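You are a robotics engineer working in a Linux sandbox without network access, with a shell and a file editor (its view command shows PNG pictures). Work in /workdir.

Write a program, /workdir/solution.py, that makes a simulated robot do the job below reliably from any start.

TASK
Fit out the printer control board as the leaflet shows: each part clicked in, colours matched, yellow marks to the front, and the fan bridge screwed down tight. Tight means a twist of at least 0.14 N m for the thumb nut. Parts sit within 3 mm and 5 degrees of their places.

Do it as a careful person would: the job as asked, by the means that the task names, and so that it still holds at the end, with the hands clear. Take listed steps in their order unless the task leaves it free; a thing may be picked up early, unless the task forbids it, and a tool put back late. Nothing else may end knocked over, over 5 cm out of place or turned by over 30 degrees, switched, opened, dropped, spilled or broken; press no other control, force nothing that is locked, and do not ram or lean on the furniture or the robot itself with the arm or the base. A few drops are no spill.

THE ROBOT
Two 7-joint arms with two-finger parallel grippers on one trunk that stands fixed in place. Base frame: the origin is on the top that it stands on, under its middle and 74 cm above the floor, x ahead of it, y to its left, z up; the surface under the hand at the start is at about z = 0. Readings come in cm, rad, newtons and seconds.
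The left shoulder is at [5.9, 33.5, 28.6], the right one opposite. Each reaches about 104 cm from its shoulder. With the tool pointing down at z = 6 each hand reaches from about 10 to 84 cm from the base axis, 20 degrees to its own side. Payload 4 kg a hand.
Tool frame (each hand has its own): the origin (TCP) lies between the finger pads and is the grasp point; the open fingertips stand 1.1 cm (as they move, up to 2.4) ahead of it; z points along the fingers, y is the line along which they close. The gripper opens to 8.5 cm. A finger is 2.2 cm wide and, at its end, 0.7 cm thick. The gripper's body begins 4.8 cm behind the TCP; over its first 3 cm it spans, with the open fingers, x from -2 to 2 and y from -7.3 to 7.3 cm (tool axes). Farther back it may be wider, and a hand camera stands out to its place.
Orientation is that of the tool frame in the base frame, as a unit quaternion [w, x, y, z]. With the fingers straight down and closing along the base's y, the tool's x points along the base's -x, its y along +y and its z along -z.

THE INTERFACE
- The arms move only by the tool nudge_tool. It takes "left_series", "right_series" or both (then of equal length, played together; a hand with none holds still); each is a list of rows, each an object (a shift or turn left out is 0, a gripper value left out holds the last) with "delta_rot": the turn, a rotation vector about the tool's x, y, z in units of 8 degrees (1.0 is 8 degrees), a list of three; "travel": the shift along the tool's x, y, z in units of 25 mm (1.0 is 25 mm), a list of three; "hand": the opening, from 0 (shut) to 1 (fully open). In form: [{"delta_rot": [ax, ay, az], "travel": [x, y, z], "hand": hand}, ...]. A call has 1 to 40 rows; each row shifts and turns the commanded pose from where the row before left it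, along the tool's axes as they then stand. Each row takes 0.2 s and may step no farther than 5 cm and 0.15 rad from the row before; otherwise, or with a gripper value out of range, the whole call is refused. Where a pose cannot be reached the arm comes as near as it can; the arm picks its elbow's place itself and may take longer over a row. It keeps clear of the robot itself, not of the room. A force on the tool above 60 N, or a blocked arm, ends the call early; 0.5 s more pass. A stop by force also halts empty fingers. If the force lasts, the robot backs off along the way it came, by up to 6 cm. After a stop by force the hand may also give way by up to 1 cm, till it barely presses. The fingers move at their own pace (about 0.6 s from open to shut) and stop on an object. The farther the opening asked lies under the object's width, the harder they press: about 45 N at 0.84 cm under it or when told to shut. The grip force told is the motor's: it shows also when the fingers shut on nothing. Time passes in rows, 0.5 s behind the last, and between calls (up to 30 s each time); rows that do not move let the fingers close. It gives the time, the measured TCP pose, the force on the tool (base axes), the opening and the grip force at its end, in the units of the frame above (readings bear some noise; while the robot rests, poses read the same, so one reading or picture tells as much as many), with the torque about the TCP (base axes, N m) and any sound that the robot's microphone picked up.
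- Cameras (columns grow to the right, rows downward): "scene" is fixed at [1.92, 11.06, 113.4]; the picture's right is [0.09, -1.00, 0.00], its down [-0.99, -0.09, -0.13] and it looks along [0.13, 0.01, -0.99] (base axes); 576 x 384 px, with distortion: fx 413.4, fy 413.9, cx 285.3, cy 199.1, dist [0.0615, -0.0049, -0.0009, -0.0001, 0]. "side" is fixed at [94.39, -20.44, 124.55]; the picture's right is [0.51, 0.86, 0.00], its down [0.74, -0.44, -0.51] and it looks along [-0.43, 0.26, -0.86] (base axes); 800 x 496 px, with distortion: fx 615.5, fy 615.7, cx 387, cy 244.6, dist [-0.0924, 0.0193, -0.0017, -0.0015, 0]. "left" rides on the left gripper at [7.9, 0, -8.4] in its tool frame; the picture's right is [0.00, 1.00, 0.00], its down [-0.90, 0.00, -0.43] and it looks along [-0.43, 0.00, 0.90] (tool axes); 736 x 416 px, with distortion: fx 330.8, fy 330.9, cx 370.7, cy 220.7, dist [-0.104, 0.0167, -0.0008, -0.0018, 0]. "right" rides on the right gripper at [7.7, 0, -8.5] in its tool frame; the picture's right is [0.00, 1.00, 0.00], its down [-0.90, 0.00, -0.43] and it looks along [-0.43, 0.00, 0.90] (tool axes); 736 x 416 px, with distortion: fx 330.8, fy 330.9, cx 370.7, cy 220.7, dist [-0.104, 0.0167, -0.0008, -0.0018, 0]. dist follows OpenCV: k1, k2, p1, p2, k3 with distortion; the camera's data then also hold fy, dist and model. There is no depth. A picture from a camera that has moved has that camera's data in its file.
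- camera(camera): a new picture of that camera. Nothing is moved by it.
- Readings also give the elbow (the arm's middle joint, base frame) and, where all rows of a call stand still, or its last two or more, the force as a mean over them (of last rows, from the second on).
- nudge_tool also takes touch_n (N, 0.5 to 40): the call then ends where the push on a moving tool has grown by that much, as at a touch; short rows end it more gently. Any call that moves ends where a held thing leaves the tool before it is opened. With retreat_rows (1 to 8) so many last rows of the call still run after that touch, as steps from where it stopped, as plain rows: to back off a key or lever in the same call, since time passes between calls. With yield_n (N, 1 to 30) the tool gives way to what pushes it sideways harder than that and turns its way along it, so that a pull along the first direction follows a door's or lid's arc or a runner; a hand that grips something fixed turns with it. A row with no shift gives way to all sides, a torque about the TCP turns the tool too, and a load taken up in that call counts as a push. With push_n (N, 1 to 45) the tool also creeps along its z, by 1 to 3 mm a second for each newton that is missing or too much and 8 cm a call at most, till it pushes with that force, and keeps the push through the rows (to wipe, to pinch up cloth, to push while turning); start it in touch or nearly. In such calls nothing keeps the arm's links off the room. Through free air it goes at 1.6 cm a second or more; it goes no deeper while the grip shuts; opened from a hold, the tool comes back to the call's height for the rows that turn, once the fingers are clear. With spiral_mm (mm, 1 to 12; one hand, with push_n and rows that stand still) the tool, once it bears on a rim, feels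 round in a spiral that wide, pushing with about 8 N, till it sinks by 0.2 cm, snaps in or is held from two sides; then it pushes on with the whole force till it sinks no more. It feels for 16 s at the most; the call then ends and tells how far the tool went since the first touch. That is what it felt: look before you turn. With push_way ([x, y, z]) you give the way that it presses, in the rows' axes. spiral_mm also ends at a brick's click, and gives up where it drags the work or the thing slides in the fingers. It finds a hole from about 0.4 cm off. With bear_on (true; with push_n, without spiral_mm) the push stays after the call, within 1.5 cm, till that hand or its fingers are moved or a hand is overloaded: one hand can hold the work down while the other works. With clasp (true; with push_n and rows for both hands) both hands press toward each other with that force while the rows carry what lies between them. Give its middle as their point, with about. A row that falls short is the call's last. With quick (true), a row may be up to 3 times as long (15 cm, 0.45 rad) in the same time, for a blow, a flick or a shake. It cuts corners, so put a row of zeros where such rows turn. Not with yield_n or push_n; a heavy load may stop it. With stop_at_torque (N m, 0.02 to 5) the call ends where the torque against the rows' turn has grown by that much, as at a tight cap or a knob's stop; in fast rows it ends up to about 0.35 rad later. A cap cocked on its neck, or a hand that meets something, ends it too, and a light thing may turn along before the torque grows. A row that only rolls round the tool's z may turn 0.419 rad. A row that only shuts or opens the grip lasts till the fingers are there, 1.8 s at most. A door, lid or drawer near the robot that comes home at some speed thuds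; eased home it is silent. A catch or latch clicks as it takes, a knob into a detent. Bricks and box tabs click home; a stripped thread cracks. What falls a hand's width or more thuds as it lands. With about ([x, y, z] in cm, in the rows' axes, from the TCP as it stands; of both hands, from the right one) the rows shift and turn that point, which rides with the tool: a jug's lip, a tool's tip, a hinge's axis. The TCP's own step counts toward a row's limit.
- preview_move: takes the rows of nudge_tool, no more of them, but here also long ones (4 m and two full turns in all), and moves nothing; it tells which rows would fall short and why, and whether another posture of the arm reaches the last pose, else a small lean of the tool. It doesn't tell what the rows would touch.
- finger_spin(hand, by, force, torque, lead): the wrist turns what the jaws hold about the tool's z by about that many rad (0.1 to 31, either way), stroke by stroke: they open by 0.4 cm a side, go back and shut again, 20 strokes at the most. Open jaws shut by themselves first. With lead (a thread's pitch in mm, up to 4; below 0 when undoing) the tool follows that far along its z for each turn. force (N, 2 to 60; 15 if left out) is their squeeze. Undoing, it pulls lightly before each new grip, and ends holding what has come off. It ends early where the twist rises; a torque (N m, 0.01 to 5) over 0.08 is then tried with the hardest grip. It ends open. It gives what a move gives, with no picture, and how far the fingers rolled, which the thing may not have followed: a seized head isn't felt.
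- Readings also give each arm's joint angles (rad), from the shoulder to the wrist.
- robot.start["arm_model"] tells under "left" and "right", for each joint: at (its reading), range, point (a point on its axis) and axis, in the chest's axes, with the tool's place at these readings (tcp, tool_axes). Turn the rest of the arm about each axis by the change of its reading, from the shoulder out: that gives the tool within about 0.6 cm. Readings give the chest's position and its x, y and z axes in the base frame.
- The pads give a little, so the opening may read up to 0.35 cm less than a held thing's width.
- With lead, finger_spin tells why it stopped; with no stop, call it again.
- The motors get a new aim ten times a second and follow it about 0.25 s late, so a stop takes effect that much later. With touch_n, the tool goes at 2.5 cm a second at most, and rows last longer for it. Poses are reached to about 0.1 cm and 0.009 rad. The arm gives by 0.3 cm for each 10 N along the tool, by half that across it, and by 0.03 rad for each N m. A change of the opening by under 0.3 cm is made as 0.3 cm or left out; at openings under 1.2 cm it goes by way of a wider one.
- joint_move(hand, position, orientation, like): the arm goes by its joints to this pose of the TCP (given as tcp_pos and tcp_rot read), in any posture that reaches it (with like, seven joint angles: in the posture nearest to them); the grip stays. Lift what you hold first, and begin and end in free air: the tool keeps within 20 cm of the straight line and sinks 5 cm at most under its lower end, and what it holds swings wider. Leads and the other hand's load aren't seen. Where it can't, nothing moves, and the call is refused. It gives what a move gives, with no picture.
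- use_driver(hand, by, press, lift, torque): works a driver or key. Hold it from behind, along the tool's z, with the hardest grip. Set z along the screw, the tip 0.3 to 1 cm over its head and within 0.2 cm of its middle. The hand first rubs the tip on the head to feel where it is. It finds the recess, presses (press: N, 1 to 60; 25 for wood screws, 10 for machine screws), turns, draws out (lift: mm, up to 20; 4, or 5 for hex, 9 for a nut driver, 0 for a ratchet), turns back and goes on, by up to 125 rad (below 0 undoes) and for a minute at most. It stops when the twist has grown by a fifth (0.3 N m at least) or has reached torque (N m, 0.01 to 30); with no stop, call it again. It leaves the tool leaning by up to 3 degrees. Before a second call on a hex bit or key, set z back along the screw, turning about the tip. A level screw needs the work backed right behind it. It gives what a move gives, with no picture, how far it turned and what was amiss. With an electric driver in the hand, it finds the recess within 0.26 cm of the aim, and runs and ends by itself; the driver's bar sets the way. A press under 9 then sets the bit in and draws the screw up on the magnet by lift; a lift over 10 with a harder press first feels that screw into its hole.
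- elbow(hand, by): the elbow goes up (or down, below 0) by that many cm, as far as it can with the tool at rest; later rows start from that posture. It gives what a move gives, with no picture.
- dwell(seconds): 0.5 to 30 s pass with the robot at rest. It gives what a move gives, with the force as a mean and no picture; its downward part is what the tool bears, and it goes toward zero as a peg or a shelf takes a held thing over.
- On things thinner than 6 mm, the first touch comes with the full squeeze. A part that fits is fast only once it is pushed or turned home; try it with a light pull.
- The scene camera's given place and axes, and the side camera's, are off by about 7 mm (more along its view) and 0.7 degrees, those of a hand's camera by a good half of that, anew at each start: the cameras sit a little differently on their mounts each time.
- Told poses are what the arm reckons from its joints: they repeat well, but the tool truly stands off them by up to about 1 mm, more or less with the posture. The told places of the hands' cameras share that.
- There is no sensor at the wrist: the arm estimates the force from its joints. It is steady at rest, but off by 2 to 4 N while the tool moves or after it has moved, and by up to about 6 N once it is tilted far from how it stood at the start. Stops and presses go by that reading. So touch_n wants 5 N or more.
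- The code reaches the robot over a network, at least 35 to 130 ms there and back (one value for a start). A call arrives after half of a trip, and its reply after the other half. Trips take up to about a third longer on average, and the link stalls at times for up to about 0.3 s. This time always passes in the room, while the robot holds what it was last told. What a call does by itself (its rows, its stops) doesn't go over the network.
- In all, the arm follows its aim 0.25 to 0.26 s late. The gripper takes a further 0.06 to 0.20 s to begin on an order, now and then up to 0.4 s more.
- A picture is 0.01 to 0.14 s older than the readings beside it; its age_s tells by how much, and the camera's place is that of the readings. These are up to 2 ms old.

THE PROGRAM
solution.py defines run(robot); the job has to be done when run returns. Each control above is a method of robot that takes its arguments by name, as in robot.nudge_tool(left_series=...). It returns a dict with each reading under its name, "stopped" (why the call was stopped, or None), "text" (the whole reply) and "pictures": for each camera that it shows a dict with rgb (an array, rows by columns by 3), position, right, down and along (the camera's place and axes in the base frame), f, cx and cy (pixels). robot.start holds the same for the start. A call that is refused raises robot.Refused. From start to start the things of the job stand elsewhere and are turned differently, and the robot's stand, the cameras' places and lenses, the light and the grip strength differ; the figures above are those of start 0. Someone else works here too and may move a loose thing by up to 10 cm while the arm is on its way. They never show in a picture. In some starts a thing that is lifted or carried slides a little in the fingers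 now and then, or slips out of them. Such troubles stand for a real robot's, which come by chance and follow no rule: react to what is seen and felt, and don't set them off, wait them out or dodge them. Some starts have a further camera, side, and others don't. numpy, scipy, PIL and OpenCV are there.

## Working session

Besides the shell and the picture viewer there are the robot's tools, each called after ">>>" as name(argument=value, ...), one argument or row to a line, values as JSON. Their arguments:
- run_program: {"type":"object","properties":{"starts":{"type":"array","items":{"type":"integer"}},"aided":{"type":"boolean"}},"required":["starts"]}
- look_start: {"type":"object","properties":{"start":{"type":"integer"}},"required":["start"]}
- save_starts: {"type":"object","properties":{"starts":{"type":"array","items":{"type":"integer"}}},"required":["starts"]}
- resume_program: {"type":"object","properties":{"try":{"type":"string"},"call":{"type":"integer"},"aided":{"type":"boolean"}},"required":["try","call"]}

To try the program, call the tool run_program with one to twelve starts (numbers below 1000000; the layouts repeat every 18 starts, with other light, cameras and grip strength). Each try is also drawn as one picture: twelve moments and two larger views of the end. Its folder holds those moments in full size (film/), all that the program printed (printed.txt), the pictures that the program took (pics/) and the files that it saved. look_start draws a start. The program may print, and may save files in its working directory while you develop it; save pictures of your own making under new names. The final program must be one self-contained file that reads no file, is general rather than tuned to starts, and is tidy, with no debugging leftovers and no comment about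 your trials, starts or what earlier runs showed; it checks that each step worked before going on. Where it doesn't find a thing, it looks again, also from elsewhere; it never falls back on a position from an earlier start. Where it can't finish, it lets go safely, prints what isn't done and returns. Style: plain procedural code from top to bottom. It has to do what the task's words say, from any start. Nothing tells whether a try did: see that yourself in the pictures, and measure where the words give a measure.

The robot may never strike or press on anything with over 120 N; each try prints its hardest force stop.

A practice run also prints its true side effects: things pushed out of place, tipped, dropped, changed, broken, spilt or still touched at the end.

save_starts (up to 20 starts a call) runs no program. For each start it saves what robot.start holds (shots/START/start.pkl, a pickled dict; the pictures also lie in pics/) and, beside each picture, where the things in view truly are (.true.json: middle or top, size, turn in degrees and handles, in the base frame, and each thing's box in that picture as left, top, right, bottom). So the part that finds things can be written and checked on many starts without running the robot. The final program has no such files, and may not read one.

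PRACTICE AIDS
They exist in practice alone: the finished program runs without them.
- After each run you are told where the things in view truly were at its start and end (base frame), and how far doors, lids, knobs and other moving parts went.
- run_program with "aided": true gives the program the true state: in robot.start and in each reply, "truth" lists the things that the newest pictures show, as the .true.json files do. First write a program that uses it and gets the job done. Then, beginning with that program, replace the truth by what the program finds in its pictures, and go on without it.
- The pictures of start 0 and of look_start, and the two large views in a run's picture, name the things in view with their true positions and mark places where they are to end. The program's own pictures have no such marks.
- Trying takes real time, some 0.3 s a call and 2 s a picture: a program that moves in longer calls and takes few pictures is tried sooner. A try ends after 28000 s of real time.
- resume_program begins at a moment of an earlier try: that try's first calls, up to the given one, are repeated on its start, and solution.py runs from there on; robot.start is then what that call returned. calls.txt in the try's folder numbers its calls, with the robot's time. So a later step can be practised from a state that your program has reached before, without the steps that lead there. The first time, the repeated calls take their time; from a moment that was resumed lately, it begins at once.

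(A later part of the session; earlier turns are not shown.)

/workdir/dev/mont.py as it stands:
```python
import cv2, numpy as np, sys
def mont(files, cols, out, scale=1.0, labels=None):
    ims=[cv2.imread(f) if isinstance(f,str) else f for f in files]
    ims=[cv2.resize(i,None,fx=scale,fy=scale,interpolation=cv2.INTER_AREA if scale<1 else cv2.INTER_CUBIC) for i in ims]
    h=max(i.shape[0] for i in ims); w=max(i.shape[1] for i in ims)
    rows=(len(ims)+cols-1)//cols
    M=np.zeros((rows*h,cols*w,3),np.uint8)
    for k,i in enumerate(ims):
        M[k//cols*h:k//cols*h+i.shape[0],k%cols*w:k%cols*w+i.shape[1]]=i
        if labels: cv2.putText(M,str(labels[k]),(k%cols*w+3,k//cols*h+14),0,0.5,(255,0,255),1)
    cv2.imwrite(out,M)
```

```bash
cd /workdir; ls; ls dev dev/src runs; wc -l dev/src/*.py; cat dev/build.py dev/lib.py
```

```text
dev
pics
runs
shots
solution.py
start0
viz
dev:
boot.pkl
boot.py
boot0.pkl
build.py
cal.pkl
cal_all.py
cam0.py
colours.pkl
colours.py
fitboard.py
fitboard2.py
fitdims.py
fitfinger.py
fitfinger2.py
fitfurn.py
kin_test.py
lib.py
mont.py
sfm.py
src
t_collect.py
t_motion.py
t_settle.py
tones.py
truth.pkl

dev/src:
00_head.py
05_dbg.py
10_geometry.py
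19_table.py
20_paints.py
21_models.py
22_parts.py
30_camera.py
31_edges.py
32_regions.py
33_find.py
34_locate.py
40_arm.py
41_moves.py
42_cell.py
50_look.py

runs:
002_start0
003_start0
005_start0
005_start18
006_start0
008_start36
008_start37
008_start38
008_start39
008_start40
008_start41
008_start42
008_start43
008_start44
008_start45
008_start46
008_start47
009_start41
   12 dev/src/00_head.py
   16 dev/src/05_dbg.py
  115 dev/src/10_geometry.py
   26 dev/src/19_table.py
   49 dev/src/20_paints.py
   45 dev/src/21_models.py
   46 dev/src/22_parts.py
   57 dev/src/30_camera.py
  130 dev/src/31_edges.py
   97 dev/src/32_regions.py
  120 dev/src/33_find.py
  111 dev/src/34_locate.py
  161 dev/src/40_arm.py
  195 dev/src/41_moves.py
   13 dev/src/42_cell.py
   23 dev/src/50_look.py
 1216 total
import glob,sys,re
def source(debug=True,upto='99'):
    out=[]
    for f in sorted(glob.glob('/workdir/dev/src/*.py')):
        n=f.split('/')[-1]
        if n[:2]>upto: continue
        if 'dbg' in n and not debug: continue
        for l in open(f):
            if '#DBG' in l and not debug: continue
            out.append(l)
    return ''.join(out)
WRAP='''
_run = run
def run(robot):
    try: _run(robot)
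    except Exception:
        import traceback; log(traceback.format_exc()); print('CRASH', traceback.format_exc().splitlines()[-1][:150])
    log('cpu', time.process_time())
'''
if __name__=='__main__':
    a=sys.argv[1:]
    s=source('final' not in a)
    for x in a:
        if x.endswith('.py'): s+='\n'+open(x).read()
    if 'final' not in a: s+=WRAP
    open('/workdir/solution.py','w').write(s)
    compile(s,'solution.py','exec'); print(len(s.splitlines()),'lines')
import sys,pickle,time,json,glob,os
sys.path.insert(0,'/workdir/dev')
from build import source
open('/tmp/_src.py','w').write(source())
exec(compile(source(),'/tmp/_src.py','exec'))
from mont import mont
np.set_printoptions(precision=3,suppress=True,linewidth=170)
def Rq(q): return Rotation.from_quat([q[1],q[2],q[3],q[0]]).as_matrix()
def bgr(im): return np.ascontiguousarray((im if im.dtype==np.uint8 else (np.clip(im,0,1)*255).astype(np.uint8))[:,:,::-1])
def overlay(view,thing,frame,size=None,out=400,step=0.06,color=(255,0,255),gamma=.8):
    cam=camera_pose(view); eye=cam[:3,3]
    s,pl,_=edge_points(thing,carry(inverse(frame),eye),step)
    P=carry(frame,thing.middle[s]+thing.half[s]*pl)
    vis=paint_along(thing,frame,eye,unit(P-eye),view.hiders)[0]>np.linalg.norm(P-eye,axis=1)-.03
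    px,d=project(view,P); ok=in_picture(view,px,d,-20); px,vis=(px[ok],vis[ok]) if ok.any() else (px,vis)
    c=(px.min(0)+px.max(0))/2; w=size or (px.max(0)-px.min(0)).max()*1.35+10
    k=out/w; M=np.array([[-k,0,out/2+k*c[0]],[0,-k,out/2+k*c[1]]])
    im=cv2.warpAffine(bgr((view.image/255.)**gamma),M,(out,out),flags=cv2.INTER_CUBIC)
    for u in px[vis]@M[:,:2].T+M[:,2]:
        if 0<=u[0]<out-1 and 0<=u[1]<out-1: im[int(round(u[1])),int(round(u[0]))]=color
    return im
def load_dump(path):
    out=[]
    with open(path if path.endswith('.pkl') else path+'/dump.pkl','rb') as f:
        while True:
            try: out.append(pickle.load(f))
            except EOFError: break
    return out
def unpack(d,mounts=None):
    v=Record(**d)
    if not hasattr(v,'gain'):
        v.gain=table_gain(v.image)
        if v.gain is None: v.gain=np.ones(3,np.float32)/255
    v.hiders=[(Record(**t),f) for t,f in v.hiders]
    if mounts is not None: v.mount=mounts[v.hand]
    return v
def rundir(s,n='008'): return '/workdir/runs/%s_start%d'%(n,s)
def crop(v,p,size,out=260):
    px,d=project(v,np.array([p],float)); c=px[0]; k=out/(330.8/d[0]*size); M=np.array([[-k,0,out/2+k*c[0]],[0,-k,out/2+k*c[1]]])
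    return cv2.warpAffine(bgr(v.image),M,(out,out),flags=cv2.INTER_CUBIC)
def log(*a): print(' '.join(np.array2string(x, precision=3, suppress_small=True, max_line_width=200) if isinstance(x, np.ndarray) else ('%.2f' % x if isinstance(x, (float, np.floating)) else str(x)) for x in a))
def dump(*a): pass
def load_views(s,n='008',mounts=None):
    hands=[Record(name=h,mount=np.zeros(6) if mounts is None else mounts[k].copy()) for k,h in enumerate(('left','right'))]
    V=[unpack(d,{h.name:h.mount for h in hands}) for nm,c,d in load_dump(rundir(s,n)) if nm=='view']
    if not hasattr(V[0],'tool'):
        for h in hands:
            d=np.array([inverse(v.read)@v.told for v in V if v.hand==h.name]); h.camera=pose(Rotation.from_matrix(d[:,:3,:3]).mean().as_matrix(),np.median(d[:,:3,3],0))
            for v in V:
                if v.hand==h.name: v.tool=v.told@inverse(h.camera); v.hiders=[(finger_shape(v.gap),v.tool)]
    return hands,V
def yaw_of(F): return np.arctan2(F[1,0],F[0,0])/DEG
def kind_shape(n):
    w=n.split()
    if 'driver' in n: return driver_shape(w[0])
    if 'relay' in n: return relay_shape()
    if 'processor' in n: return processor_shape()
    if 'fuse' in n: return fuse_shape(w[0])
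    if 'terminal' in n: return terminal_shape(w[0],2.03 if w[0]=='green' else 1.51)
    if 'spacer' in n: return ring_shape('orange',3.4,1.3)
    if 'nut' in n: return ring_shape('brass',1.3,2.18)
    if 'fan' in n: return bridge_shape()
def tilt_of(F): return np.arccos(np.clip(F[2,2],-1,1))/DEG

def ortho(v,F,x,y,z,res=.04):
    g=np.stack(np.meshgrid(np.arange(*x,res),np.arange(y[1],y[0],-res),[z]),-1)[:,:,0]
    return bgr(sample(v.image,project(v,carry(F,g))[0]).astype(np.uint8))
```

```bash
cd /workdir/dev/src; cat 00_head.py 05_dbg.py 10_geometry.py 20_paints.py 21_models.py 22_parts.py
```

```text
"""Fit out the printer control board with two arms and their hand cameras.

Lengths are in cm, angles in rad, and poses are 4 x 4 matrices in the base frame unless their
name says otherwise. A part's own z points up and its yellow mark to -y once it is fitted.
"""
import itertools
from types import SimpleNamespace as Record

import cv2
import numpy as np
from scipy.spatial import ConvexHull
from scipy.spatial.transform import Rotation
import pickle, time, os
T0 = time.time(); LOG = []; CLOCK = [0.0]
def log(*a):
    s = ' '.join(np.array2string(x, precision=2, suppress_small=True, max_line_width=200) if isinstance(x, np.ndarray) else ('%.2f' % x if isinstance(x, (float, np.floating)) else str(x)) for x in a)
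    with open('log.txt', 'a') as f: f.write('[%4.0f|%4.0f] %s\n' % (CLOCK[0], time.time() - T0, s))
def log_reply(cell, reply):
    if 'clock' in reply: CLOCK[0] = reply['clock']
    extra = {k: v for k, v in reply.items() if not any(k.endswith(e) for e in ('_tcp_pos', '_tcp_rot', '_contact_force', '_wrist_torque', '_finger_gap', '_gripper_force', 'joint angles', '_elbow')) and k not in ('text', 'clock', 'chest position', 'chest axes', 'truth', 'pictures', 'arm_model') and 'joints allow' not in k and v}
    if extra: log('   reply', extra)
    if reply.get('truth'): cell.truth = reply['truth']
def dump(name, obj):
    with open('dump.pkl', 'ab') as f: pickle.dump((name, CLOCK[0], obj), f)
def packview(v):
    d = dict(vars(v)); d['mount'] = v.mount.copy()
    d['hiders'] = [(dict(vars(t), cache={}), f) for t, f in v.hiders]; d.pop('cache', None)
    return d


# ---------------------------------------------------------------- geometry

X, Y, Z = np.eye(3)
DEG = np.pi / 180
DOWN = np.diag([-1.0, 1.0, -1.0])


def unit(v):
    return v / np.maximum(np.linalg.norm(v, axis=-1, keepdims=True), 1e-12)


def turn(vector):
    """Rotation matrices for one rotation vector or many."""
    vector = np.array(vector, float)
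    return Rotation.from_rotvec(vector.reshape(-1, 3)).as_matrix().reshape(vector.shape + (3,))


def turn_vector(rot):
    return Rotation.from_matrix(rot.reshape(-1, 3, 3)).as_rotvec().reshape(rot.shape[:-1])


def angle_between(a, b):
    return np.arccos(np.clip(((a * b).sum((-1, -2)) - 1) / 2, -1, 1))


def pose(rot=np.eye(3), at=(0, 0, 0)):
    rot, at = np.asarray(rot), np.asarray(at)
    result = np.zeros(np.broadcast_shapes(rot.shape[:-2], at.shape[:-1]) + (4, 4))
    result[..., :3, :3], result[..., :3, 3], result[..., 3, 3] = rot, at, 1
    return result


def shift(x=0.0, y=0.0, z=0.0):
    return pose(at=(x, y, z))


def twist(six):
    return pose(turn(six[..., 3:6]), six[..., :3])


def inverse(frame):
    rot = np.swapaxes(frame[..., :3, :3], -1, -2)
    return pose(rot, -(rot @ frame[..., :3, 3:])[..., 0])


def carry(frame, points):
    """Points given in a frame, in the axes that the frame stands in."""
    if frame.ndim == 2:
        return points @ frame[:3, :3].T + frame[:3, 3]
    return points @ np.swapaxes(frame[..., :3, :3], -1, -2) + frame[..., None, :3, 3]


def sphere_points(count):
    k = np.arange(count) + 0.5
    z = 1 - 2 * k / count
    return np.stack([np.sqrt(1 - z * z) * np.cos(2.39996 * k), np.sqrt(1 - z * z) * np.sin(2.39996 * k), z], 1)


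def box(paint, x, y, low, high, width, depth):
    return paint, (x, y, (low + high) / 2), (width / 2, depth / 2, (high - low) / 2), False


def rod(paint, x, y, low, high, diameter):
    return paint, (x, y, (low + high) / 2), (diameter / 2, diameter / 2, (high - low) / 2), True


def shape(solids):
    """A rigid thing made of upright boxes and rods, each in one paint."""
    paint, middle, half, is_round = zip(*solids)
    return Record(paint=np.array([PAINT_NAMES.index(p) for p in paint]), middle=np.array(middle, float),
                  half=np.array(half, float), round=np.array(is_round), cache={})


def bounds(thing):
    return (thing.middle - thing.half).min(0), (thing.middle + thing.half).max(0)


def cast(thing, origin, rays):
    """How far each ray goes till it meets the thing, and the solid that it meets (-1 for none)."""
    start = (origin[..., None, :] - thing.middle).astype(np.float32)
    way = np.where(np.abs(rays) < 1e-7, 1e-7, rays)[:, None, :].astype(np.float32)
    half = thing.half.astype(np.float32)
    centre = [-start[..., k] / way[..., k] for k in range(3)]
    spread = [half[:, k] / np.abs(way[..., k]) for k in range(3)]
    near = np.maximum(centre[0] - spread[0], centre[1] - spread[1])
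    far = np.minimum(centre[0] + spread[0], centre[1] + spread[1])
    if thing.round.any():
        ox, oy, dx, dy = start[..., thing.round, 0], start[..., thing.round, 1], way[..., 0], way[..., 1]
        flat = dx * dx + dy * dy
        chord = (flat * half[thing.round, 0] ** 2 - (ox * dy - oy * dx) ** 2) / flat ** 2
        chord = np.sign(chord) * np.sqrt(np.abs(chord))
        near[:, thing.round] = -(ox * dx + oy * dy) / flat - chord
        far[:, thing.round] = -(ox * dx + oy * dy) / flat + chord
    near, far = np.maximum(near, centre[2] - spread[2]), np.minimum(far, centre[2] + spread[2])
    near = np.where((near <= far) & (far > 0), near, np.inf)
    reach = near.min(1)
    return reach, np.where(np.isfinite(reach), near.argmin(1), -1)


def distance_to(thing, points):
    """Signed distance from points in the thing's frame to its surface."""
    offset = np.abs(points[:, None, :].astype(np.float32) - thing.middle.astype(np.float32))
    x, y, z = (offset[..., k] - thing.half[:, k].astype(np.float32) for k in range(3))
    if thing.round.any():
        x[:, thing.round] = np.hypot(offset[:, thing.round, 0], offset[:, thing.round, 1]) - thing.half[thing.round, 0]
        y[:, thing.round] = -9
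    outside = np.sqrt(np.maximum(x, 0) ** 2 + np.maximum(y, 0) ** 2 + np.maximum(z, 0) ** 2)
    return (outside + np.minimum(np.maximum(np.maximum(x, y), z), 0)).min(1)


def cell_middles(half, step):
    count = max(1, int(round(2 * half / step)))
    return (np.arange(count) + 0.5) / count * 2 - 1
PAINT_NAMES = list(PAINTS) + ["vague", "open"]
WOOD, PINS, VAGUE, OPEN = (PAINT_NAMES.index(p) for p in ("wood", "pins", "vague", "open"))
PAINT_COLOURS = np.array([tones[2][:3] for tones in PAINTS.values()] + [(128, 128, 128)] * 2) / 255
LEVELS = 56


def hue_and_light(colours):
    red, green, blue = np.moveaxis(np.log(colours + 0.06), -1, 0)
    return np.stack([red - green, blue - green, (red + green + blue) / 3], -1).astype(np.float32)


def paint_table():
    """The likelihood of every colour under each paint."""
    levels = 1.5 * ((np.arange(LEVELS) + 0.5) / LEVELS) ** 2
    colours = hue_and_light(np.stack(np.meshgrid(levels, levels, levels, indexing="ij"), -1)).T.copy()
    table = []
    for tones in np.array(list(PAINTS.values())):
        stops = np.c_[hue_and_light(tones[:, :3] / 255), tones[:, 3:] / 100]
        stops = np.c_[stops, np.full(4, 0.06 + 0.05 * np.ptp(stops[:, 2]))].astype(np.float32)
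        total = 0
        for tone in np.concatenate([np.linspace(a, b, 4) for a, b in zip(stops, stops[1:])]):
            near = 1 / (1 + sum(((colours[k] - tone[k]) / tone[3 + k]) ** 2 for k in range(3)) / 5)
            total = total + (near * near) ** 2 / tone[3:].prod() / 12
        table.append(total.T)
    return np.stack(table + [np.mean(table, 0) + 1] * 2, -1).astype(np.float32)


PAINT_TABLE = paint_table()


def paint_odds(colours):
    index = (np.sqrt(np.clip(colours / 1.5, 0, 0.999)) * LEVELS).astype(int)
    return PAINT_TABLE[index[..., 0], index[..., 1], index[..., 2]]


def finger_tip(gap):
    """How far the fingertips stand ahead of the TCP."""
    return np.sqrt(5.75 ** 2 - (gap / 2 - 0.55) ** 2) - 3.32


def finger_shape(gap):
    tip, face = finger_tip(gap), gap / 2
    solids = [box("vague", 0, 0, -9, -4.8, 5, 9)]
    for side in (-1, 1):
        solids += [box("black", 0, side * (face + 0.06), tip - 3.75, tip, 2.2, 0.12),
                   box("grey", 0, side * (face + 0.41), tip - 3.75, tip, 2.2, 0.58),
                   box("vague", 0, side * (face + 1.0), tip - 4, tip - 0.6, 1.5, 0.6),
                   box("vague", 0, side * (face + 1.7), tip - 8, tip - 3.6, 3.6, 4.2)]
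    return shape(solids)


BOARD_HEIGHT = 1.6
SOCKET_TOP = 0.82
STUD_TOP = 4.75
DRIVER_PLACES = {"purple": -5.7, "red": -1.9, "blue": 1.9, "white": 5.7}


def board_shape():
    solids = [box("board", 0, 0, -0.16, 0, 21, 13), box("vague", 0, 0, -0.95, -0.16, 20, 12),
              box("grey", 0, 0, -BOARD_HEIGHT, -0.95, 23, 14.6), box("vague", 0, 0, -BOARD_HEIGHT, -0.952, 27.4, 2.4),
              box("yellow", -1.4, -5.95, 0, 0.004, 4.6, 0.8),
              box("vague", 3.4, -4.8, 0, 1.0, 2.3, 1.06), box("vague", 7.8, -4.8, 0, 1.002, 1.52, 0.8),
              box("orange", 7.8, -4.8, 0, 1.0, 1.78, 1.06)]
    for colour, x in DRIVER_PLACES.items():
        solids += [box("black", x + side * 0.64, 3.8, 0, SOCKET_TOP, 0.48, 2.27) for side in (-1, 1)]
        solids += [box("white" if colour == "white" else "vague", x, 1.9, 0, 0.004, 2.0, 1.1),
                   rod("black", x, 5.8, 0, 0.71, 0.55), rod("white", x, 5.8, 0.71, 0.72, 0.55)]
    for side in (-1, 1):
        solids += [box("black", -1.4 + side * 0.762, -2.2, 0, SOCKET_TOP, 0.49, 4.03),
                   box("black", 3.0 + side * 0.505, -0.8, 0, SOCKET_TOP, 0.56, 1.48),
                   box("black", -7.2, -2.6 + side * 1.8, 0, SOCKET_TOP, 2.0, 0.65),
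                   box("vague", -9.2, -2.6 + side * 1.8, 0, 0.004, 2.0, 1.1),
                   rod("vague", side * 9.2, 3.8, 0, STUD_TOP, 0.5), rod("vague", side * 12.7, 0, -0.95, -0.65, 0.95)]
    solids += [box("black", x, y, 0, 0.1, width, depth) for x, y, width, depth in (
        (-4.4, 0.2, 0.6, 0.5), (-4.4, -2.2, 0.8, 1.4), (6.2, 0.4, 1.0, 0.4), (7.8, -1.2, 1.2, 1.2))]
    return shape(solids)


def holder_shape():
    solids = [box("white", 0, 0, 0, 0.58, 19, 10)] + [rod("white", x, 2.6, 0.58, 1.8, 0.5) for x in (-7.15, -2.38)]
    for x, width, depth, height in ((-7.15, 2.2, 0.82, 1.25), (-2.38, 2.2, 0.82, 1.25),
                                    (2.4, 2.58, 1.36, 1.46), (7.12, 2.0, 1.36, 1.46)):
        solids += [box("white", x, -2.6, 0.58, height, width, depth),
                   box("grey", x, -2.6, 0.58, height + 0.003, width - 0.42, depth - 0.42)]
    return shape(solids)


BOARD, HOLDER = board_shape(), holder_shape()
TABLE = shape([box("wood", 0, 0, -5, 0, 900, 900)])
REST = shape([box("pale", 0, 0, 0, 0.4, 13, 1.1)] + [box("pale", x, 0, 0, 1.38, 1, 5.2) for x in (-7, 7)])
LEAFLET = shape([box("paper", 0, 0.2, 0, 29, 42, 0.4)])
LEAFLET_FOOT = shape([box("paper", 0, 9.65, 0, 0.5, 42, 19.3)] +
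                     [box("paper", 0, 10.5 + 0.3 * z, z, z + 4, 34, 15 - 0.6 * z) for z in (0, 4, 8, 12)])
LEAFLET_LEAN = pose(turn(-29.4 * DEG * X), (0, 0, 0.6))


def driver_shape(paint):
    solids = [box(paint, 0, 0, 0.25, 0.41, 1.52, 2.04), box(paint, 0, 0.25, 0.41, 1.7, 0.92, 1.2),
              box("yellow", 0, -0.84, 0.41, 0.43, 1.0, 0.3)]
    for x in (-0.635, 0.635):
        solids += [box("black", x, 0, 0, 0.25, 0.25, 2.04), box("pins", x, 0, -0.6, 0, 0.07, 1.85)]
    return shape(solids)


def relay_shape():
    return shape([box("black", 0, 0, 0, 1.6, 1.58, 1.99), box("yellow", 0, -0.78, 1.6, 1.62, 1.4, 0.3),
                  box("vague", 0, 0.15, 1.6, 1.61, 1.3, 1.0)] +
                 [box("metal", x, 0, -0.63, 0, 0.06, 1.0) for x in (-0.505, 0.505)])


def processor_shape():
    solids = [box("navy", 0, 0, 0.25, 0.41, 1.8, 4.4), box("yellow", 0, -2.0, 0.41, 0.43, 1.2, 0.3),
              box("metal", 0, 0.6, 0.41, 0.68, 1.18, 1.53), box("metal", 0, 1.92, 0.41, 0.66, 0.7, 0.65)]
    for x in (-0.762, 0.762):
        solids += [box("black", x, 0, 0, 0.25, 0.25, 3.81), box("pins", x, 0, -0.6, 0, 0.07, 3.63),
                   box("vague", x, 0, 0.41, 0.45, 0.16, 3.7)]
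    return shape(solids)


def fuse_shape(paint):
    return shape([box(paint, 0, 0, 0, 1.12, 1.85, 0.38), box(paint, 0, 0, 1.12, 1.3, 1.91, 0.51)] +
                 [box("metal", x, 0, -0.64, 0, 0.5, 0.07) for x in (-0.46, 0.46)])


def terminal_shape(paint, width):
    return shape([box(paint, 0, 0, 0, 1.39, width, 1.4), box(paint, 0, 0, -0.81, 0, width - 0.18, 0.6),
                  box("yellow", 0, -0.52, 1.39, 1.41, width - 0.2, 0.27),
                  box("vague", 0, 0.1, 1.39, 1.4, width - 0.25, 0.35)])


def ring_shape(paint, height, diameter):
    return shape([rod(paint, 0, 0, 0, height, diameter), rod("hole", 0, 0, -0.003, height + 0.003, 0.65)])


def bridge_shape():
    solids = [box("teal", 0, 0, 0, 0.4, 20.6, 4.4)]
    for side in (-1, 1):
        solids += [box("black", side * 3.8, 0, 0.4, 1.4, 4, 4), rod("white", side * 3.8, 0, 1.4, 1.41, 1.3),
                   rod("hole", side * 9.2, 0, -0.003, 0.403, 0.74)]
    return shape(solids)
```

```bash
cd /workdir/dev/src; cat 19_table.py 30_camera.py 31_edges.py 32_regions.py
```

```text
# ---------------------------------------------------------------- what things look like

# Each paint in four tones from shade to glare: red, green, blue and its two spreads in hue (per cent).
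PAINTS = {
    "wood": ((98, 74, 45, 3, 6), (130, 101, 65, 3, 5), (174, 140, 95, 3, 3), (197, 168, 120, 3, 3)),
    "black": ((2, 1, 1, 16, 6), (12, 10, 8, 16, 16), (31, 27, 25, 10, 15), (72, 66, 61, 9, 21)),
    "white": ((94, 89, 80, 5, 5), (140, 137, 128, 5, 5), (208, 211, 207, 5, 5), (230, 238, 239, 5, 5)),
    "metal": ((75, 72, 68, 7, 10), (113, 113, 112, 5, 5), (186, 186, 184, 5, 5), (247, 262, 277, 5, 5)),
    "grey": ((49, 47, 44, 5, 5), (62, 62, 60, 5, 5), (83, 84, 85, 5, 5), (119, 119, 119, 5, 5)),
    "board": ((4, 41, 11, 15, 7), (10, 58, 22, 17, 7), (32, 77, 41, 14, 7), (164, 188, 174, 6, 5)),
    "yellow": ((76, 49, 8, 8, 31), (117, 86, 24, 5, 26), (222, 198, 70, 5, 11), (248, 224, 92, 5, 6)),
    "brass": ((73, 40, 3, 9, 28), (104, 71, 15, 9, 22), (177, 135, 43, 5, 10), (261, 242, 112, 5, 11)),
    "red": ((41, 3, 2, 21, 11), (83, 16, 12, 34, 16), (145, 41, 39, 19, 7), (202, 104, 101, 15, 7)),
    "blue": ((5, 8, 30, 18, 19), (18, 28, 63, 31, 27), (45, 68, 131, 15, 12), (92, 111, 172, 6, 7)),
    "purple": ((14, 4, 16, 13, 20), (37, 17, 47, 11, 29), (77, 49, 110, 8, 17), (117, 93, 140, 5, 9)),
    "green": ((9, 32, 4, 36, 18), (21, 63, 22, 33, 9), (49, 119, 56, 11, 6), (71, 142, 78, 7, 5)),
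    "orange": ((80, 23, 3, 9, 15), (116, 43, 9, 6, 13), (169, 80, 33, 5, 15), (215, 124, 67, 5, 6)),
    "teal": ((27, 82, 81, 23, 5), (34, 99, 99, 18, 5), (50, 120, 118, 10, 5), (68, 138, 136, 7, 5)),
    "navy": ((11, 11, 17, 9, 14), (19, 20, 28, 5, 15), (38, 37, 45, 6, 12), (79, 78, 85, 5, 20)),
    "pale": ((72, 49, 21, 3, 6), (111, 87, 54, 3, 6), (185, 159, 111, 3, 3), (211, 189, 139, 3, 3)),
    "paper": ((71, 68, 56, 8, 6), (112, 105, 92, 6, 5), (175, 164, 148, 5, 5), (194, 189, 178, 5, 5)),
    "hole": ((6, 0, 0, 19, 5), (17, 3, 1, 33, 11), (41, 9, 1, 37, 25), (63, 55, 51, 17, 20)),
    "pins": ((29, 13, 2, 15, 17), (56, 36, 13, 6, 25), (118, 88, 42, 5, 18), (218, 190, 107, 5, 9)),
}


# ---------------------------------------------------------------- pictures

def make_view(picture, mount):
    """A picture with its camera's data. mount is the shared correction of that camera's place."""
    axes = np.stack([picture[k] for k in ("right", "down", "along")], 1)
    told = pose(Rotation.from_matrix(axes).as_matrix(), np.array(picture["position"], float))
    return Record(image=np.ascontiguousarray(picture["rgb"]), told=told, mount=mount, hiders=[],
                  focal=np.array([picture["f"], picture.get("fy", picture["f"])], float),
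                  centre=np.array([picture["cx"], picture["cy"]], float),
                  lens=np.array(picture.get("dist", np.zeros(5)), float))


def table_gain(image):
    """Factors that bring the wood in a picture to its usual colour, or None if it shows too little wood."""
    pixels = image[::3, ::3].reshape(-1, 3).astype(np.float32)
    red, green, blue = pixels.T
    wood = (red > 1.03 * green) & (red < 1.5 * green) & (blue < 0.84 * green) & (blue > 0.48 * green) & (red > 90)
    if wood.mean() < 0.04:
        return None
    hue = np.median(pixels[wood] / green[wood, None], axis=0)
    return (PAINT_COLOURS[WOOD] / hue / np.percentile(green[wood], 60)).astype(np.float32)


def camera_pose(view):
    return view.told @ twist(view.mount)


def project(view, points, camera=None):
    """Pixels and depths of base-frame points."""
    camera = camera_pose(view) if camera is None else camera
    seen = (points - camera[:3, 3]) @ camera[:3, :3]
    depth = seen[..., 2]
    x, y = (np.clip(seen[..., k] / np.maximum(depth, 1e-3), -1.8, 1.8) for k in (0, 1))
    k1, k2, p1, p2, k3 = view.lens
    r2 = x * x + y * y
    gain = 1 + r2 * (k1 + r2 * (k2 + r2 * k3))
    bent = np.stack([x * gain + 2 * p1 * x * y + p2 * (r2 + 2 * x * x),
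                     y * gain + 2 * p2 * x * y + p1 * (r2 + 2 * y * y)], -1)
    return bent * view.focal + view.centre, depth


def pixel_rays(view, pixels):
    matrix = np.array([[view.focal[0], 0, view.centre[0]], [0, view.focal[1], view.centre[1]], [0, 0, 1]])
    flat = cv2.undistortPoints(np.asarray(pixels, float).reshape(-1, 1, 2), matrix, view.lens)[:, 0]
    return unit(np.c_[flat, np.ones(len(flat))]) @ camera_pose(view)[:3, :3].T


def in_picture(view, pixel, depth, margin):
    size = np.array(view.image.shape[1::-1]) - 1
    return (depth > 1) & (pixel >= margin).all(-1) & (pixel <= size - margin).all(-1)


def sample(image, pixel):
    return cv2.remap(image, pixel.astype(np.float32), None, cv2.INTER_LINEAR,
                     borderMode=cv2.BORDER_REPLICATE).astype(np.float32)


def edge_points(thing, eye, step):
    """Points on the outlines of the thing's solids as seen from an eye: solid, place in it, direction."""
    solids, places, directions = [], [], []
    for k, half in enumerate(thing.half):
        if thing.round[k]:
            angle = np.pi * cell_middles(np.pi * half[0], min(step, half[0]))
            ring = np.stack([np.cos(angle), np.sin(angle), 0 * angle], 1)
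            lines = [(ring + side * Z, np.cross(Z, ring)) for side in (-1, 1)]
            across = unit(np.cross(Z, eye - thing.middle[k] + 1e-6 * X))
            lines += [(side * across + cell_middles(half[2], step)[:, None] * Z, Z) for side in (-1, 1)]
        else:
            lines = [(cell_middles(half[i], step)[:, None] * a + s * b + t * c, a)
                     for i, (a, b, c) in enumerate(((X, Y, Z), (Y, Z, X), (Z, X, Y))) if half[i] > 0.1
                     for s in (-1, 1) for t in (-1, 1)]
        for place, direction in lines:
            solids.append(np.full(len(place), k))
            places.append(place)
            directions.append(np.broadcast_to(direction, place.shape))
    return np.concatenate(solids), np.concatenate(places), np.concatenate(directions)


def paint_along(thing, frame, eye, rays, hiders):
    """Range and paint that each ray meets first; hiders are (thing, pose) pairs, and OPEN is none."""
    reach, paint = np.full(len(rays), np.inf), np.full(len(rays), OPEN)
    own = np.zeros(len(rays), bool)
    for k, (other, other_frame) in enumerate([(thing, frame)] + list(hiders)):
        low, high = bounds(other)
        middle, radius = carry(other_frame, (low + high) / 2) - eye, np.linalg.norm(high - low) / 2
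        near = np.flatnonzero(middle @ middle - np.maximum(rays @ middle, 0) ** 2 < radius ** 2)
        if len(near):
            far, solid = cast(other, carry(inverse(other_frame), eye), rays[near] @ other_frame[:3, :3])
            hit = far < reach[near]
            reach[near[hit]], paint[near[hit]], own[near[hit]] = far[hit], other.paint[solid[hit]], k == 0
    return reach, paint, own


def match_edges(view, thing, frame, search, step, hiders):
    """Pair points on the thing's colour edges with the nearest fitting edge in the picture."""
    camera = camera_pose(view)
    eye = camera[:3, 3]
    solid, place, direction = edge_points(thing, carry(inverse(frame), eye), step)
    local = thing.middle[solid] + thing.half[solid] * place
    points = carry(frame, local)
    pixel, depth = project(view, points, camera)
    keep = in_picture(view, pixel, depth, search + 3)
    keep[keep] = paint_along(thing, frame, eye, unit(points[keep] - eye), hiders)[0] > \
        np.linalg.norm(points[keep] - eye, axis=1) - 0.04
    solid, place, local, points, pixel, depth = (a[keep] for a in (solid, place, local, points, pixel, depth))
    direction = direction[keep] @ frame[:3, :3].T
    sideways = unit(np.cross(points - eye, direction)) * depth[:, None] / view.focal[0]
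    sides = [paint_along(thing, frame, eye, unit(points + by * sideways - eye), hiders)
             for by in (-2.0, -0.7, 0.7, 2.0)]
    before, after = sides[1][1], sides[2][1]
    bend = np.minimum(sides[0][0], 999) + np.minimum(sides[3][0], 999) - 2 * np.linalg.norm(points - eye, axis=1)
    crease = sides[1][2] & sides[2][2] & (np.abs(bend) > 2 * depth / view.focal[0])
    keep = ((before != after) | crease) & (sides[0][1] == before) & (sides[3][1] == after)
    keep &= (sides[1][2] | (before == OPEN)) & (sides[2][2] | (after == OPEN)) | \
        (sides[1][2] & (sides[2][0] > sides[1][0])) | (sides[2][2] & (sides[1][0] > sides[2][0]))
    keep &= ~np.isin(before, (PINS, VAGUE)) & ~np.isin(after, (PINS, VAGUE))
    if not keep.any():
        return None
    solid, place, local, points, pixel, direction, sideways, before, after = (
        a[keep] for a in (solid, place, local, points, pixel, direction, sideways, before, after))
    along = unit(project(view, points + 0.01 * direction, camera)[0] - pixel)
    normal = np.stack([-along[:, 1], along[:, 0]], 1)
    normal *= np.sign(((project(view, points + sideways, camera)[0] - pixel) * normal).sum(1))[:, None]
    offsets = np.arange(-search - 2, search + 2.1, 0.5)
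    line = pixel[:, None] + offsets[:, None] * normal[:, None]
    profile = sum(sample(view.image, line + by * along[:, None]) for by in (-1, 0, 1)) * view.gain / 3
    first = np.where((before == OPEN)[:, None], profile[:, :3].mean(1), PAINT_COLOURS[before])
    second = np.where((after == OPEN)[:, None], profile[:, -3:].mean(1), PAINT_COLOURS[after])
    crease = before == after
    profile = profile ** 2 / (profile.max(1, keepdims=True) + profile.min(1, keepdims=True) + 0.01)
    rise = ((profile[:, 4:] - profile[:, :-4]) * unit(second - first * ~crease[:, None])[:, None]).sum(2)
    rise[crease] = np.abs(rise[crease])
    offsets = offsets[2:-2]
    peaks = (rise[:, 1:-1] >= rise[:, :-2]) & (rise[:, 1:-1] > rise[:, 2:])
    best = (np.where(peaks, rise[:, 1:-1], 0) * np.exp(-0.5 * (offsets[1:-1] / search) ** 2)).argmax(1) + 1
    row = np.arange(len(best))
    left, top, right = rise[row, best - 1], rise[row, best], rise[row, best + 1]
    found = offsets[best] + 0.25 * (left - right) / np.minimum(left - 2 * top + right, -1e-6)
    weight = np.where(peaks[row, best - 1], np.clip((top - 0.02) / 0.12, 0, 1), 0)
    return Record(view=view, solid=solid, place=place, local=local, normal=normal, weight=weight, crease=crease,
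                  target=(pixel * normal).sum(1) + np.clip(found, -search - 1, search + 1))


def edge_errors(match, frame, camera):
    return (project(match.view, carry(frame, match.local), camera)[0] * match.normal).sum(1) - match.target


def solve(errors, weight, start, spread, scale, mean=0.0):
    """Robust least squares for pixel errors, with a normal prior of the given spread on each unknown."""
    value = np.array(start, float)
    base = errors(value)
    slope = np.stack([(errors(value + 1e-4 * e) - base) / 1e-4 for e in np.eye(len(value))], 1)
    change = np.zeros(len(value))
    for soft in (3 * scale, 2 * scale, scale, scale, scale):
        trust = weight / (1 + ((base + slope @ change) / soft) ** 2) ** 2
        change = -np.linalg.solve(slope.T @ (trust[:, None] * slope) + np.diag(1 / np.square(spread)),
                                  slope.T @ (trust * base) + (value - mean) / np.square(spread))
    return value + change


def fit_edges(thing, frame, views, searches, step, spread=(0.5, 0.5, 0.5, 0.2, 0.2, 0.2), axes=None, known=()):
    """Refine a pose till the thing's edges lie on those in the views. Gives it with the last matches.

    The spread tells how far it may shift along and turn about the axes, its own if none are given."""
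    hinge = pose(frame[:3, :3] if axes is None else axes, carry(frame, np.mean(bounds(thing), 0)))
    rest, change, matches = inverse(hinge) @ frame, np.zeros(6), []
    for search in searches:
        matches = [m for m in (match_edges(v, thing, frame, search, step, v.hiders + list(known)) for v in views) if m]
        if not matches:
            break
        cameras = [camera_pose(m.view) for m in matches]
        change = solve(lambda six: np.concatenate([edge_errors(m, hinge @ twist(six) @ rest, c)
                                                   for m, c in zip(matches, cameras)]),
                       np.concatenate([m.weight for m in matches]), change, np.array(spread), 0.3 * search + 0.2)
        frame = hinge @ twist(change) @ rest
    return frame, matches


def edge_agreement(matches, frame):
    """The share of the expected edge points that have a clear edge within a pixel."""
    if not matches:
        return 0.0
    agree = np.concatenate([(m.weight * (np.abs(edge_errors(m, frame, camera_pose(m.view))) < 1))[~m.crease]
                            for m in matches])
    return float(agree.sum() / (len(agree) + 1))


def directions_index(ways):
    """The cell of a 24 x 12 grid on the sphere that each direction falls into."""
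    around = (np.arctan2(ways[..., 1], ways[..., 0]) / (2 * np.pi) % 1 * 24).astype(int) % 24
    return around * 12 + (np.arccos(np.clip(ways[..., 2], -1, 1)) / np.pi * 11.999).astype(int)


def surface_of(thing):
    """Points over the thing's surface, their paints, and the area that each shows in each direction."""
    if "surface" in thing.cache:
        return thing.cache["surface"]
    low, high = bounds(thing)
    step = np.sqrt(((high - low) * np.roll(high - low, 1)).sum() / 200)
    points, normals, areas, paints = [], [], [], []
    for paint, middle, half, is_round in zip(thing.paint, thing.middle, thing.half, thing.round):
        for axis in (2,) if is_round else range(3):
            first, second = np.eye(3)[[axis - 1, axis - 2]] * half
            grid = np.array(list(itertools.product(cell_middles(first.max(), step), cell_middles(second.max(), step))))
            area = 4 * first.max() * second.max() / len(grid)
            grid = grid[np.linalg.norm(grid, axis=1) < (1 if is_round else 2)]
            for normal in np.eye(3)[axis] * [[-1], [1]]:
                points.append(middle + normal * half + grid @ np.array([first, second]))
                normals.append(np.tile(normal, (len(grid), 1)))
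                areas.append(np.full(len(grid), area))
        if is_round:
            grid = np.array(list(itertools.product(cell_middles(np.pi * half[0], step), cell_middles(half[2], step))))
            normals.append(np.c_[np.cos(np.pi * grid[:, 0]), np.sin(np.pi * grid[:, 0]), np.zeros(len(grid))])
            points.append(middle + (normals[-1] + grid[:, 1:] * Z) * half)
            areas.append(np.full(len(grid), 4 * np.pi * half[0] * half[2] / len(grid)))
        paints += [paint] * (sum(map(len, points)) - len(paints))
    points, normals, areas, paints = (*map(np.concatenate, (points, normals, areas)), np.array(paints))
    outer = (distance_to(thing, points + 0.002 * normals) > 0) & (paints != VAGUE) & (areas > 0.1 * step ** 2)
    points, normals, areas, paints = points[outer], normals[outer], areas[outer], paints[outer]
    shown = []
    for around, down in itertools.product((np.arange(24) + 0.5) * np.pi / 12, (np.arange(12) + 0.5) * np.pi / 12):
        way = np.array([np.cos(around) * np.sin(down), np.sin(around) * np.sin(down), np.cos(down)])
        free = cast(thing, points + 0.002 * normals, np.tile(way, (len(points), 1)))[1] < 0
        shown.append(free * areas * np.maximum(normals @ way, 0))
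    thing.cache["surface"] = points.astype(np.float32), paints, np.array(shown, np.float32)
    return thing.cache["surface"]


def evidence(view, centre, radius, known):
    """A close-up of the view around a point, telling for each paint how much better than the known
    things it explains each pixel, and how far off those things are."""
    eye = camera_pose(view)[:3, 3]
    distance, way = np.linalg.norm(centre - eye), unit(centre - eye)
    across = unit(np.cross(camera_pose(view)[:3, 1], way))
    axes = np.stack([across, np.cross(way, across), way], 1)
    span = radius / np.sqrt(max(distance ** 2 - radius ** 2, 0.3 * distance ** 2))
    size = int(np.clip(2 * span * view.focal[0], 24, 110))
    line = span * cell_middles(size / 2, 1)
    rays = unit(np.stack([*np.meshgrid(line, line), np.ones((size, size))], -1)) @ axes.T
    pixel, depth = project(view, eye + distance * rays)
    reach, paint, _ = paint_along(TABLE, pose(), eye, rays.reshape(-1, 3), view.hiders + known)
    reach = np.where(in_picture(view, pixel, depth, 1).ravel(), reach * (rays @ way).ravel(), 0)
    gain = cv2.GaussianBlur(gain_over(view, pixel, paint).reshape(size, size, -1), (0, 0), 0.7).reshape(size * size, -1)
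    return Record(camera=inverse(pose(axes, eye)), size=size, focal=size / 2 / span, gain=gain,
                  reach=reach.astype(np.float32), weight=min(1.0, 22 / distance) ** 2,
                  share=(reach.reshape(size, size)[size // 3:-size // 3, size // 3:-size // 3] > distance - radius).mean())


def region_score(thing, frames, closeups):
    """For each pose, the evidence over the area that the thing would show, and that area."""
    points, paints, shown = surface_of(thing)
    total, area = np.zeros(len(frames)), np.zeros(len(frames))
    middle = np.mean(bounds(thing), 0)
    for closeup in closeups:
        seen = (closeup.camera @ frames).astype(np.float32)
        x, y, depth = (seen[:, k, :3] @ points.T + seen[:, k, 3:] for k in range(3))
        column, row = (np.clip(v * closeup.focal / np.maximum(depth, 1) + closeup.size / 2, 0, closeup.size - 1)
                       .astype(np.int32) for v in (x, y))
        index = row * closeup.size + column
        weight = shown[directions_index(unit(inverse(seen)[:, :3, 3] - middle))] * (closeup.reach[index] > depth - 0.3)
        total += closeup.weight * (weight * closeup.gain[index, paints]).sum(1)
        area += closeup.weight * weight.sum(1)
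    return total, area


def climb(score, frames, pivot, spread, keep, rounds=9, tries=14):
    """Improve many poses by ever smaller random shifts and turns (base axes), dropping the weaker ones."""
    random = np.random.default_rng(2)
    values = score(frames)
    counts = np.geomspace(len(frames), min(keep, len(frames)), rounds).round().astype(int)
    for count, scale in zip(counts, np.geomspace(1, 0.15, rounds)):
        best = np.argsort(-values)[:count]
        frames, values = frames[best], values[best]
        steps = random.normal(size=(count, tries * max(1, 12 // count), 6)) * np.array(spread) * scale
        steps[:, ::2, 3:] *= 0.3
        rots = turn(steps[..., 3:]) @ frames[:, None, :3, :3]
        moved = pose(rots, carry(frames, pivot[None]) + steps[..., :3] - rots @ pivot)
        scores = score(moved.reshape(-1, 4, 4)).reshape(count, -1)
        better = scores.max(1) > values
        frames[better], values[better] = moved[np.arange(count), scores.argmax(1)][better], scores.max(1)[better]
    order = np.argsort(-values)
    return frames[order], values[order]
```

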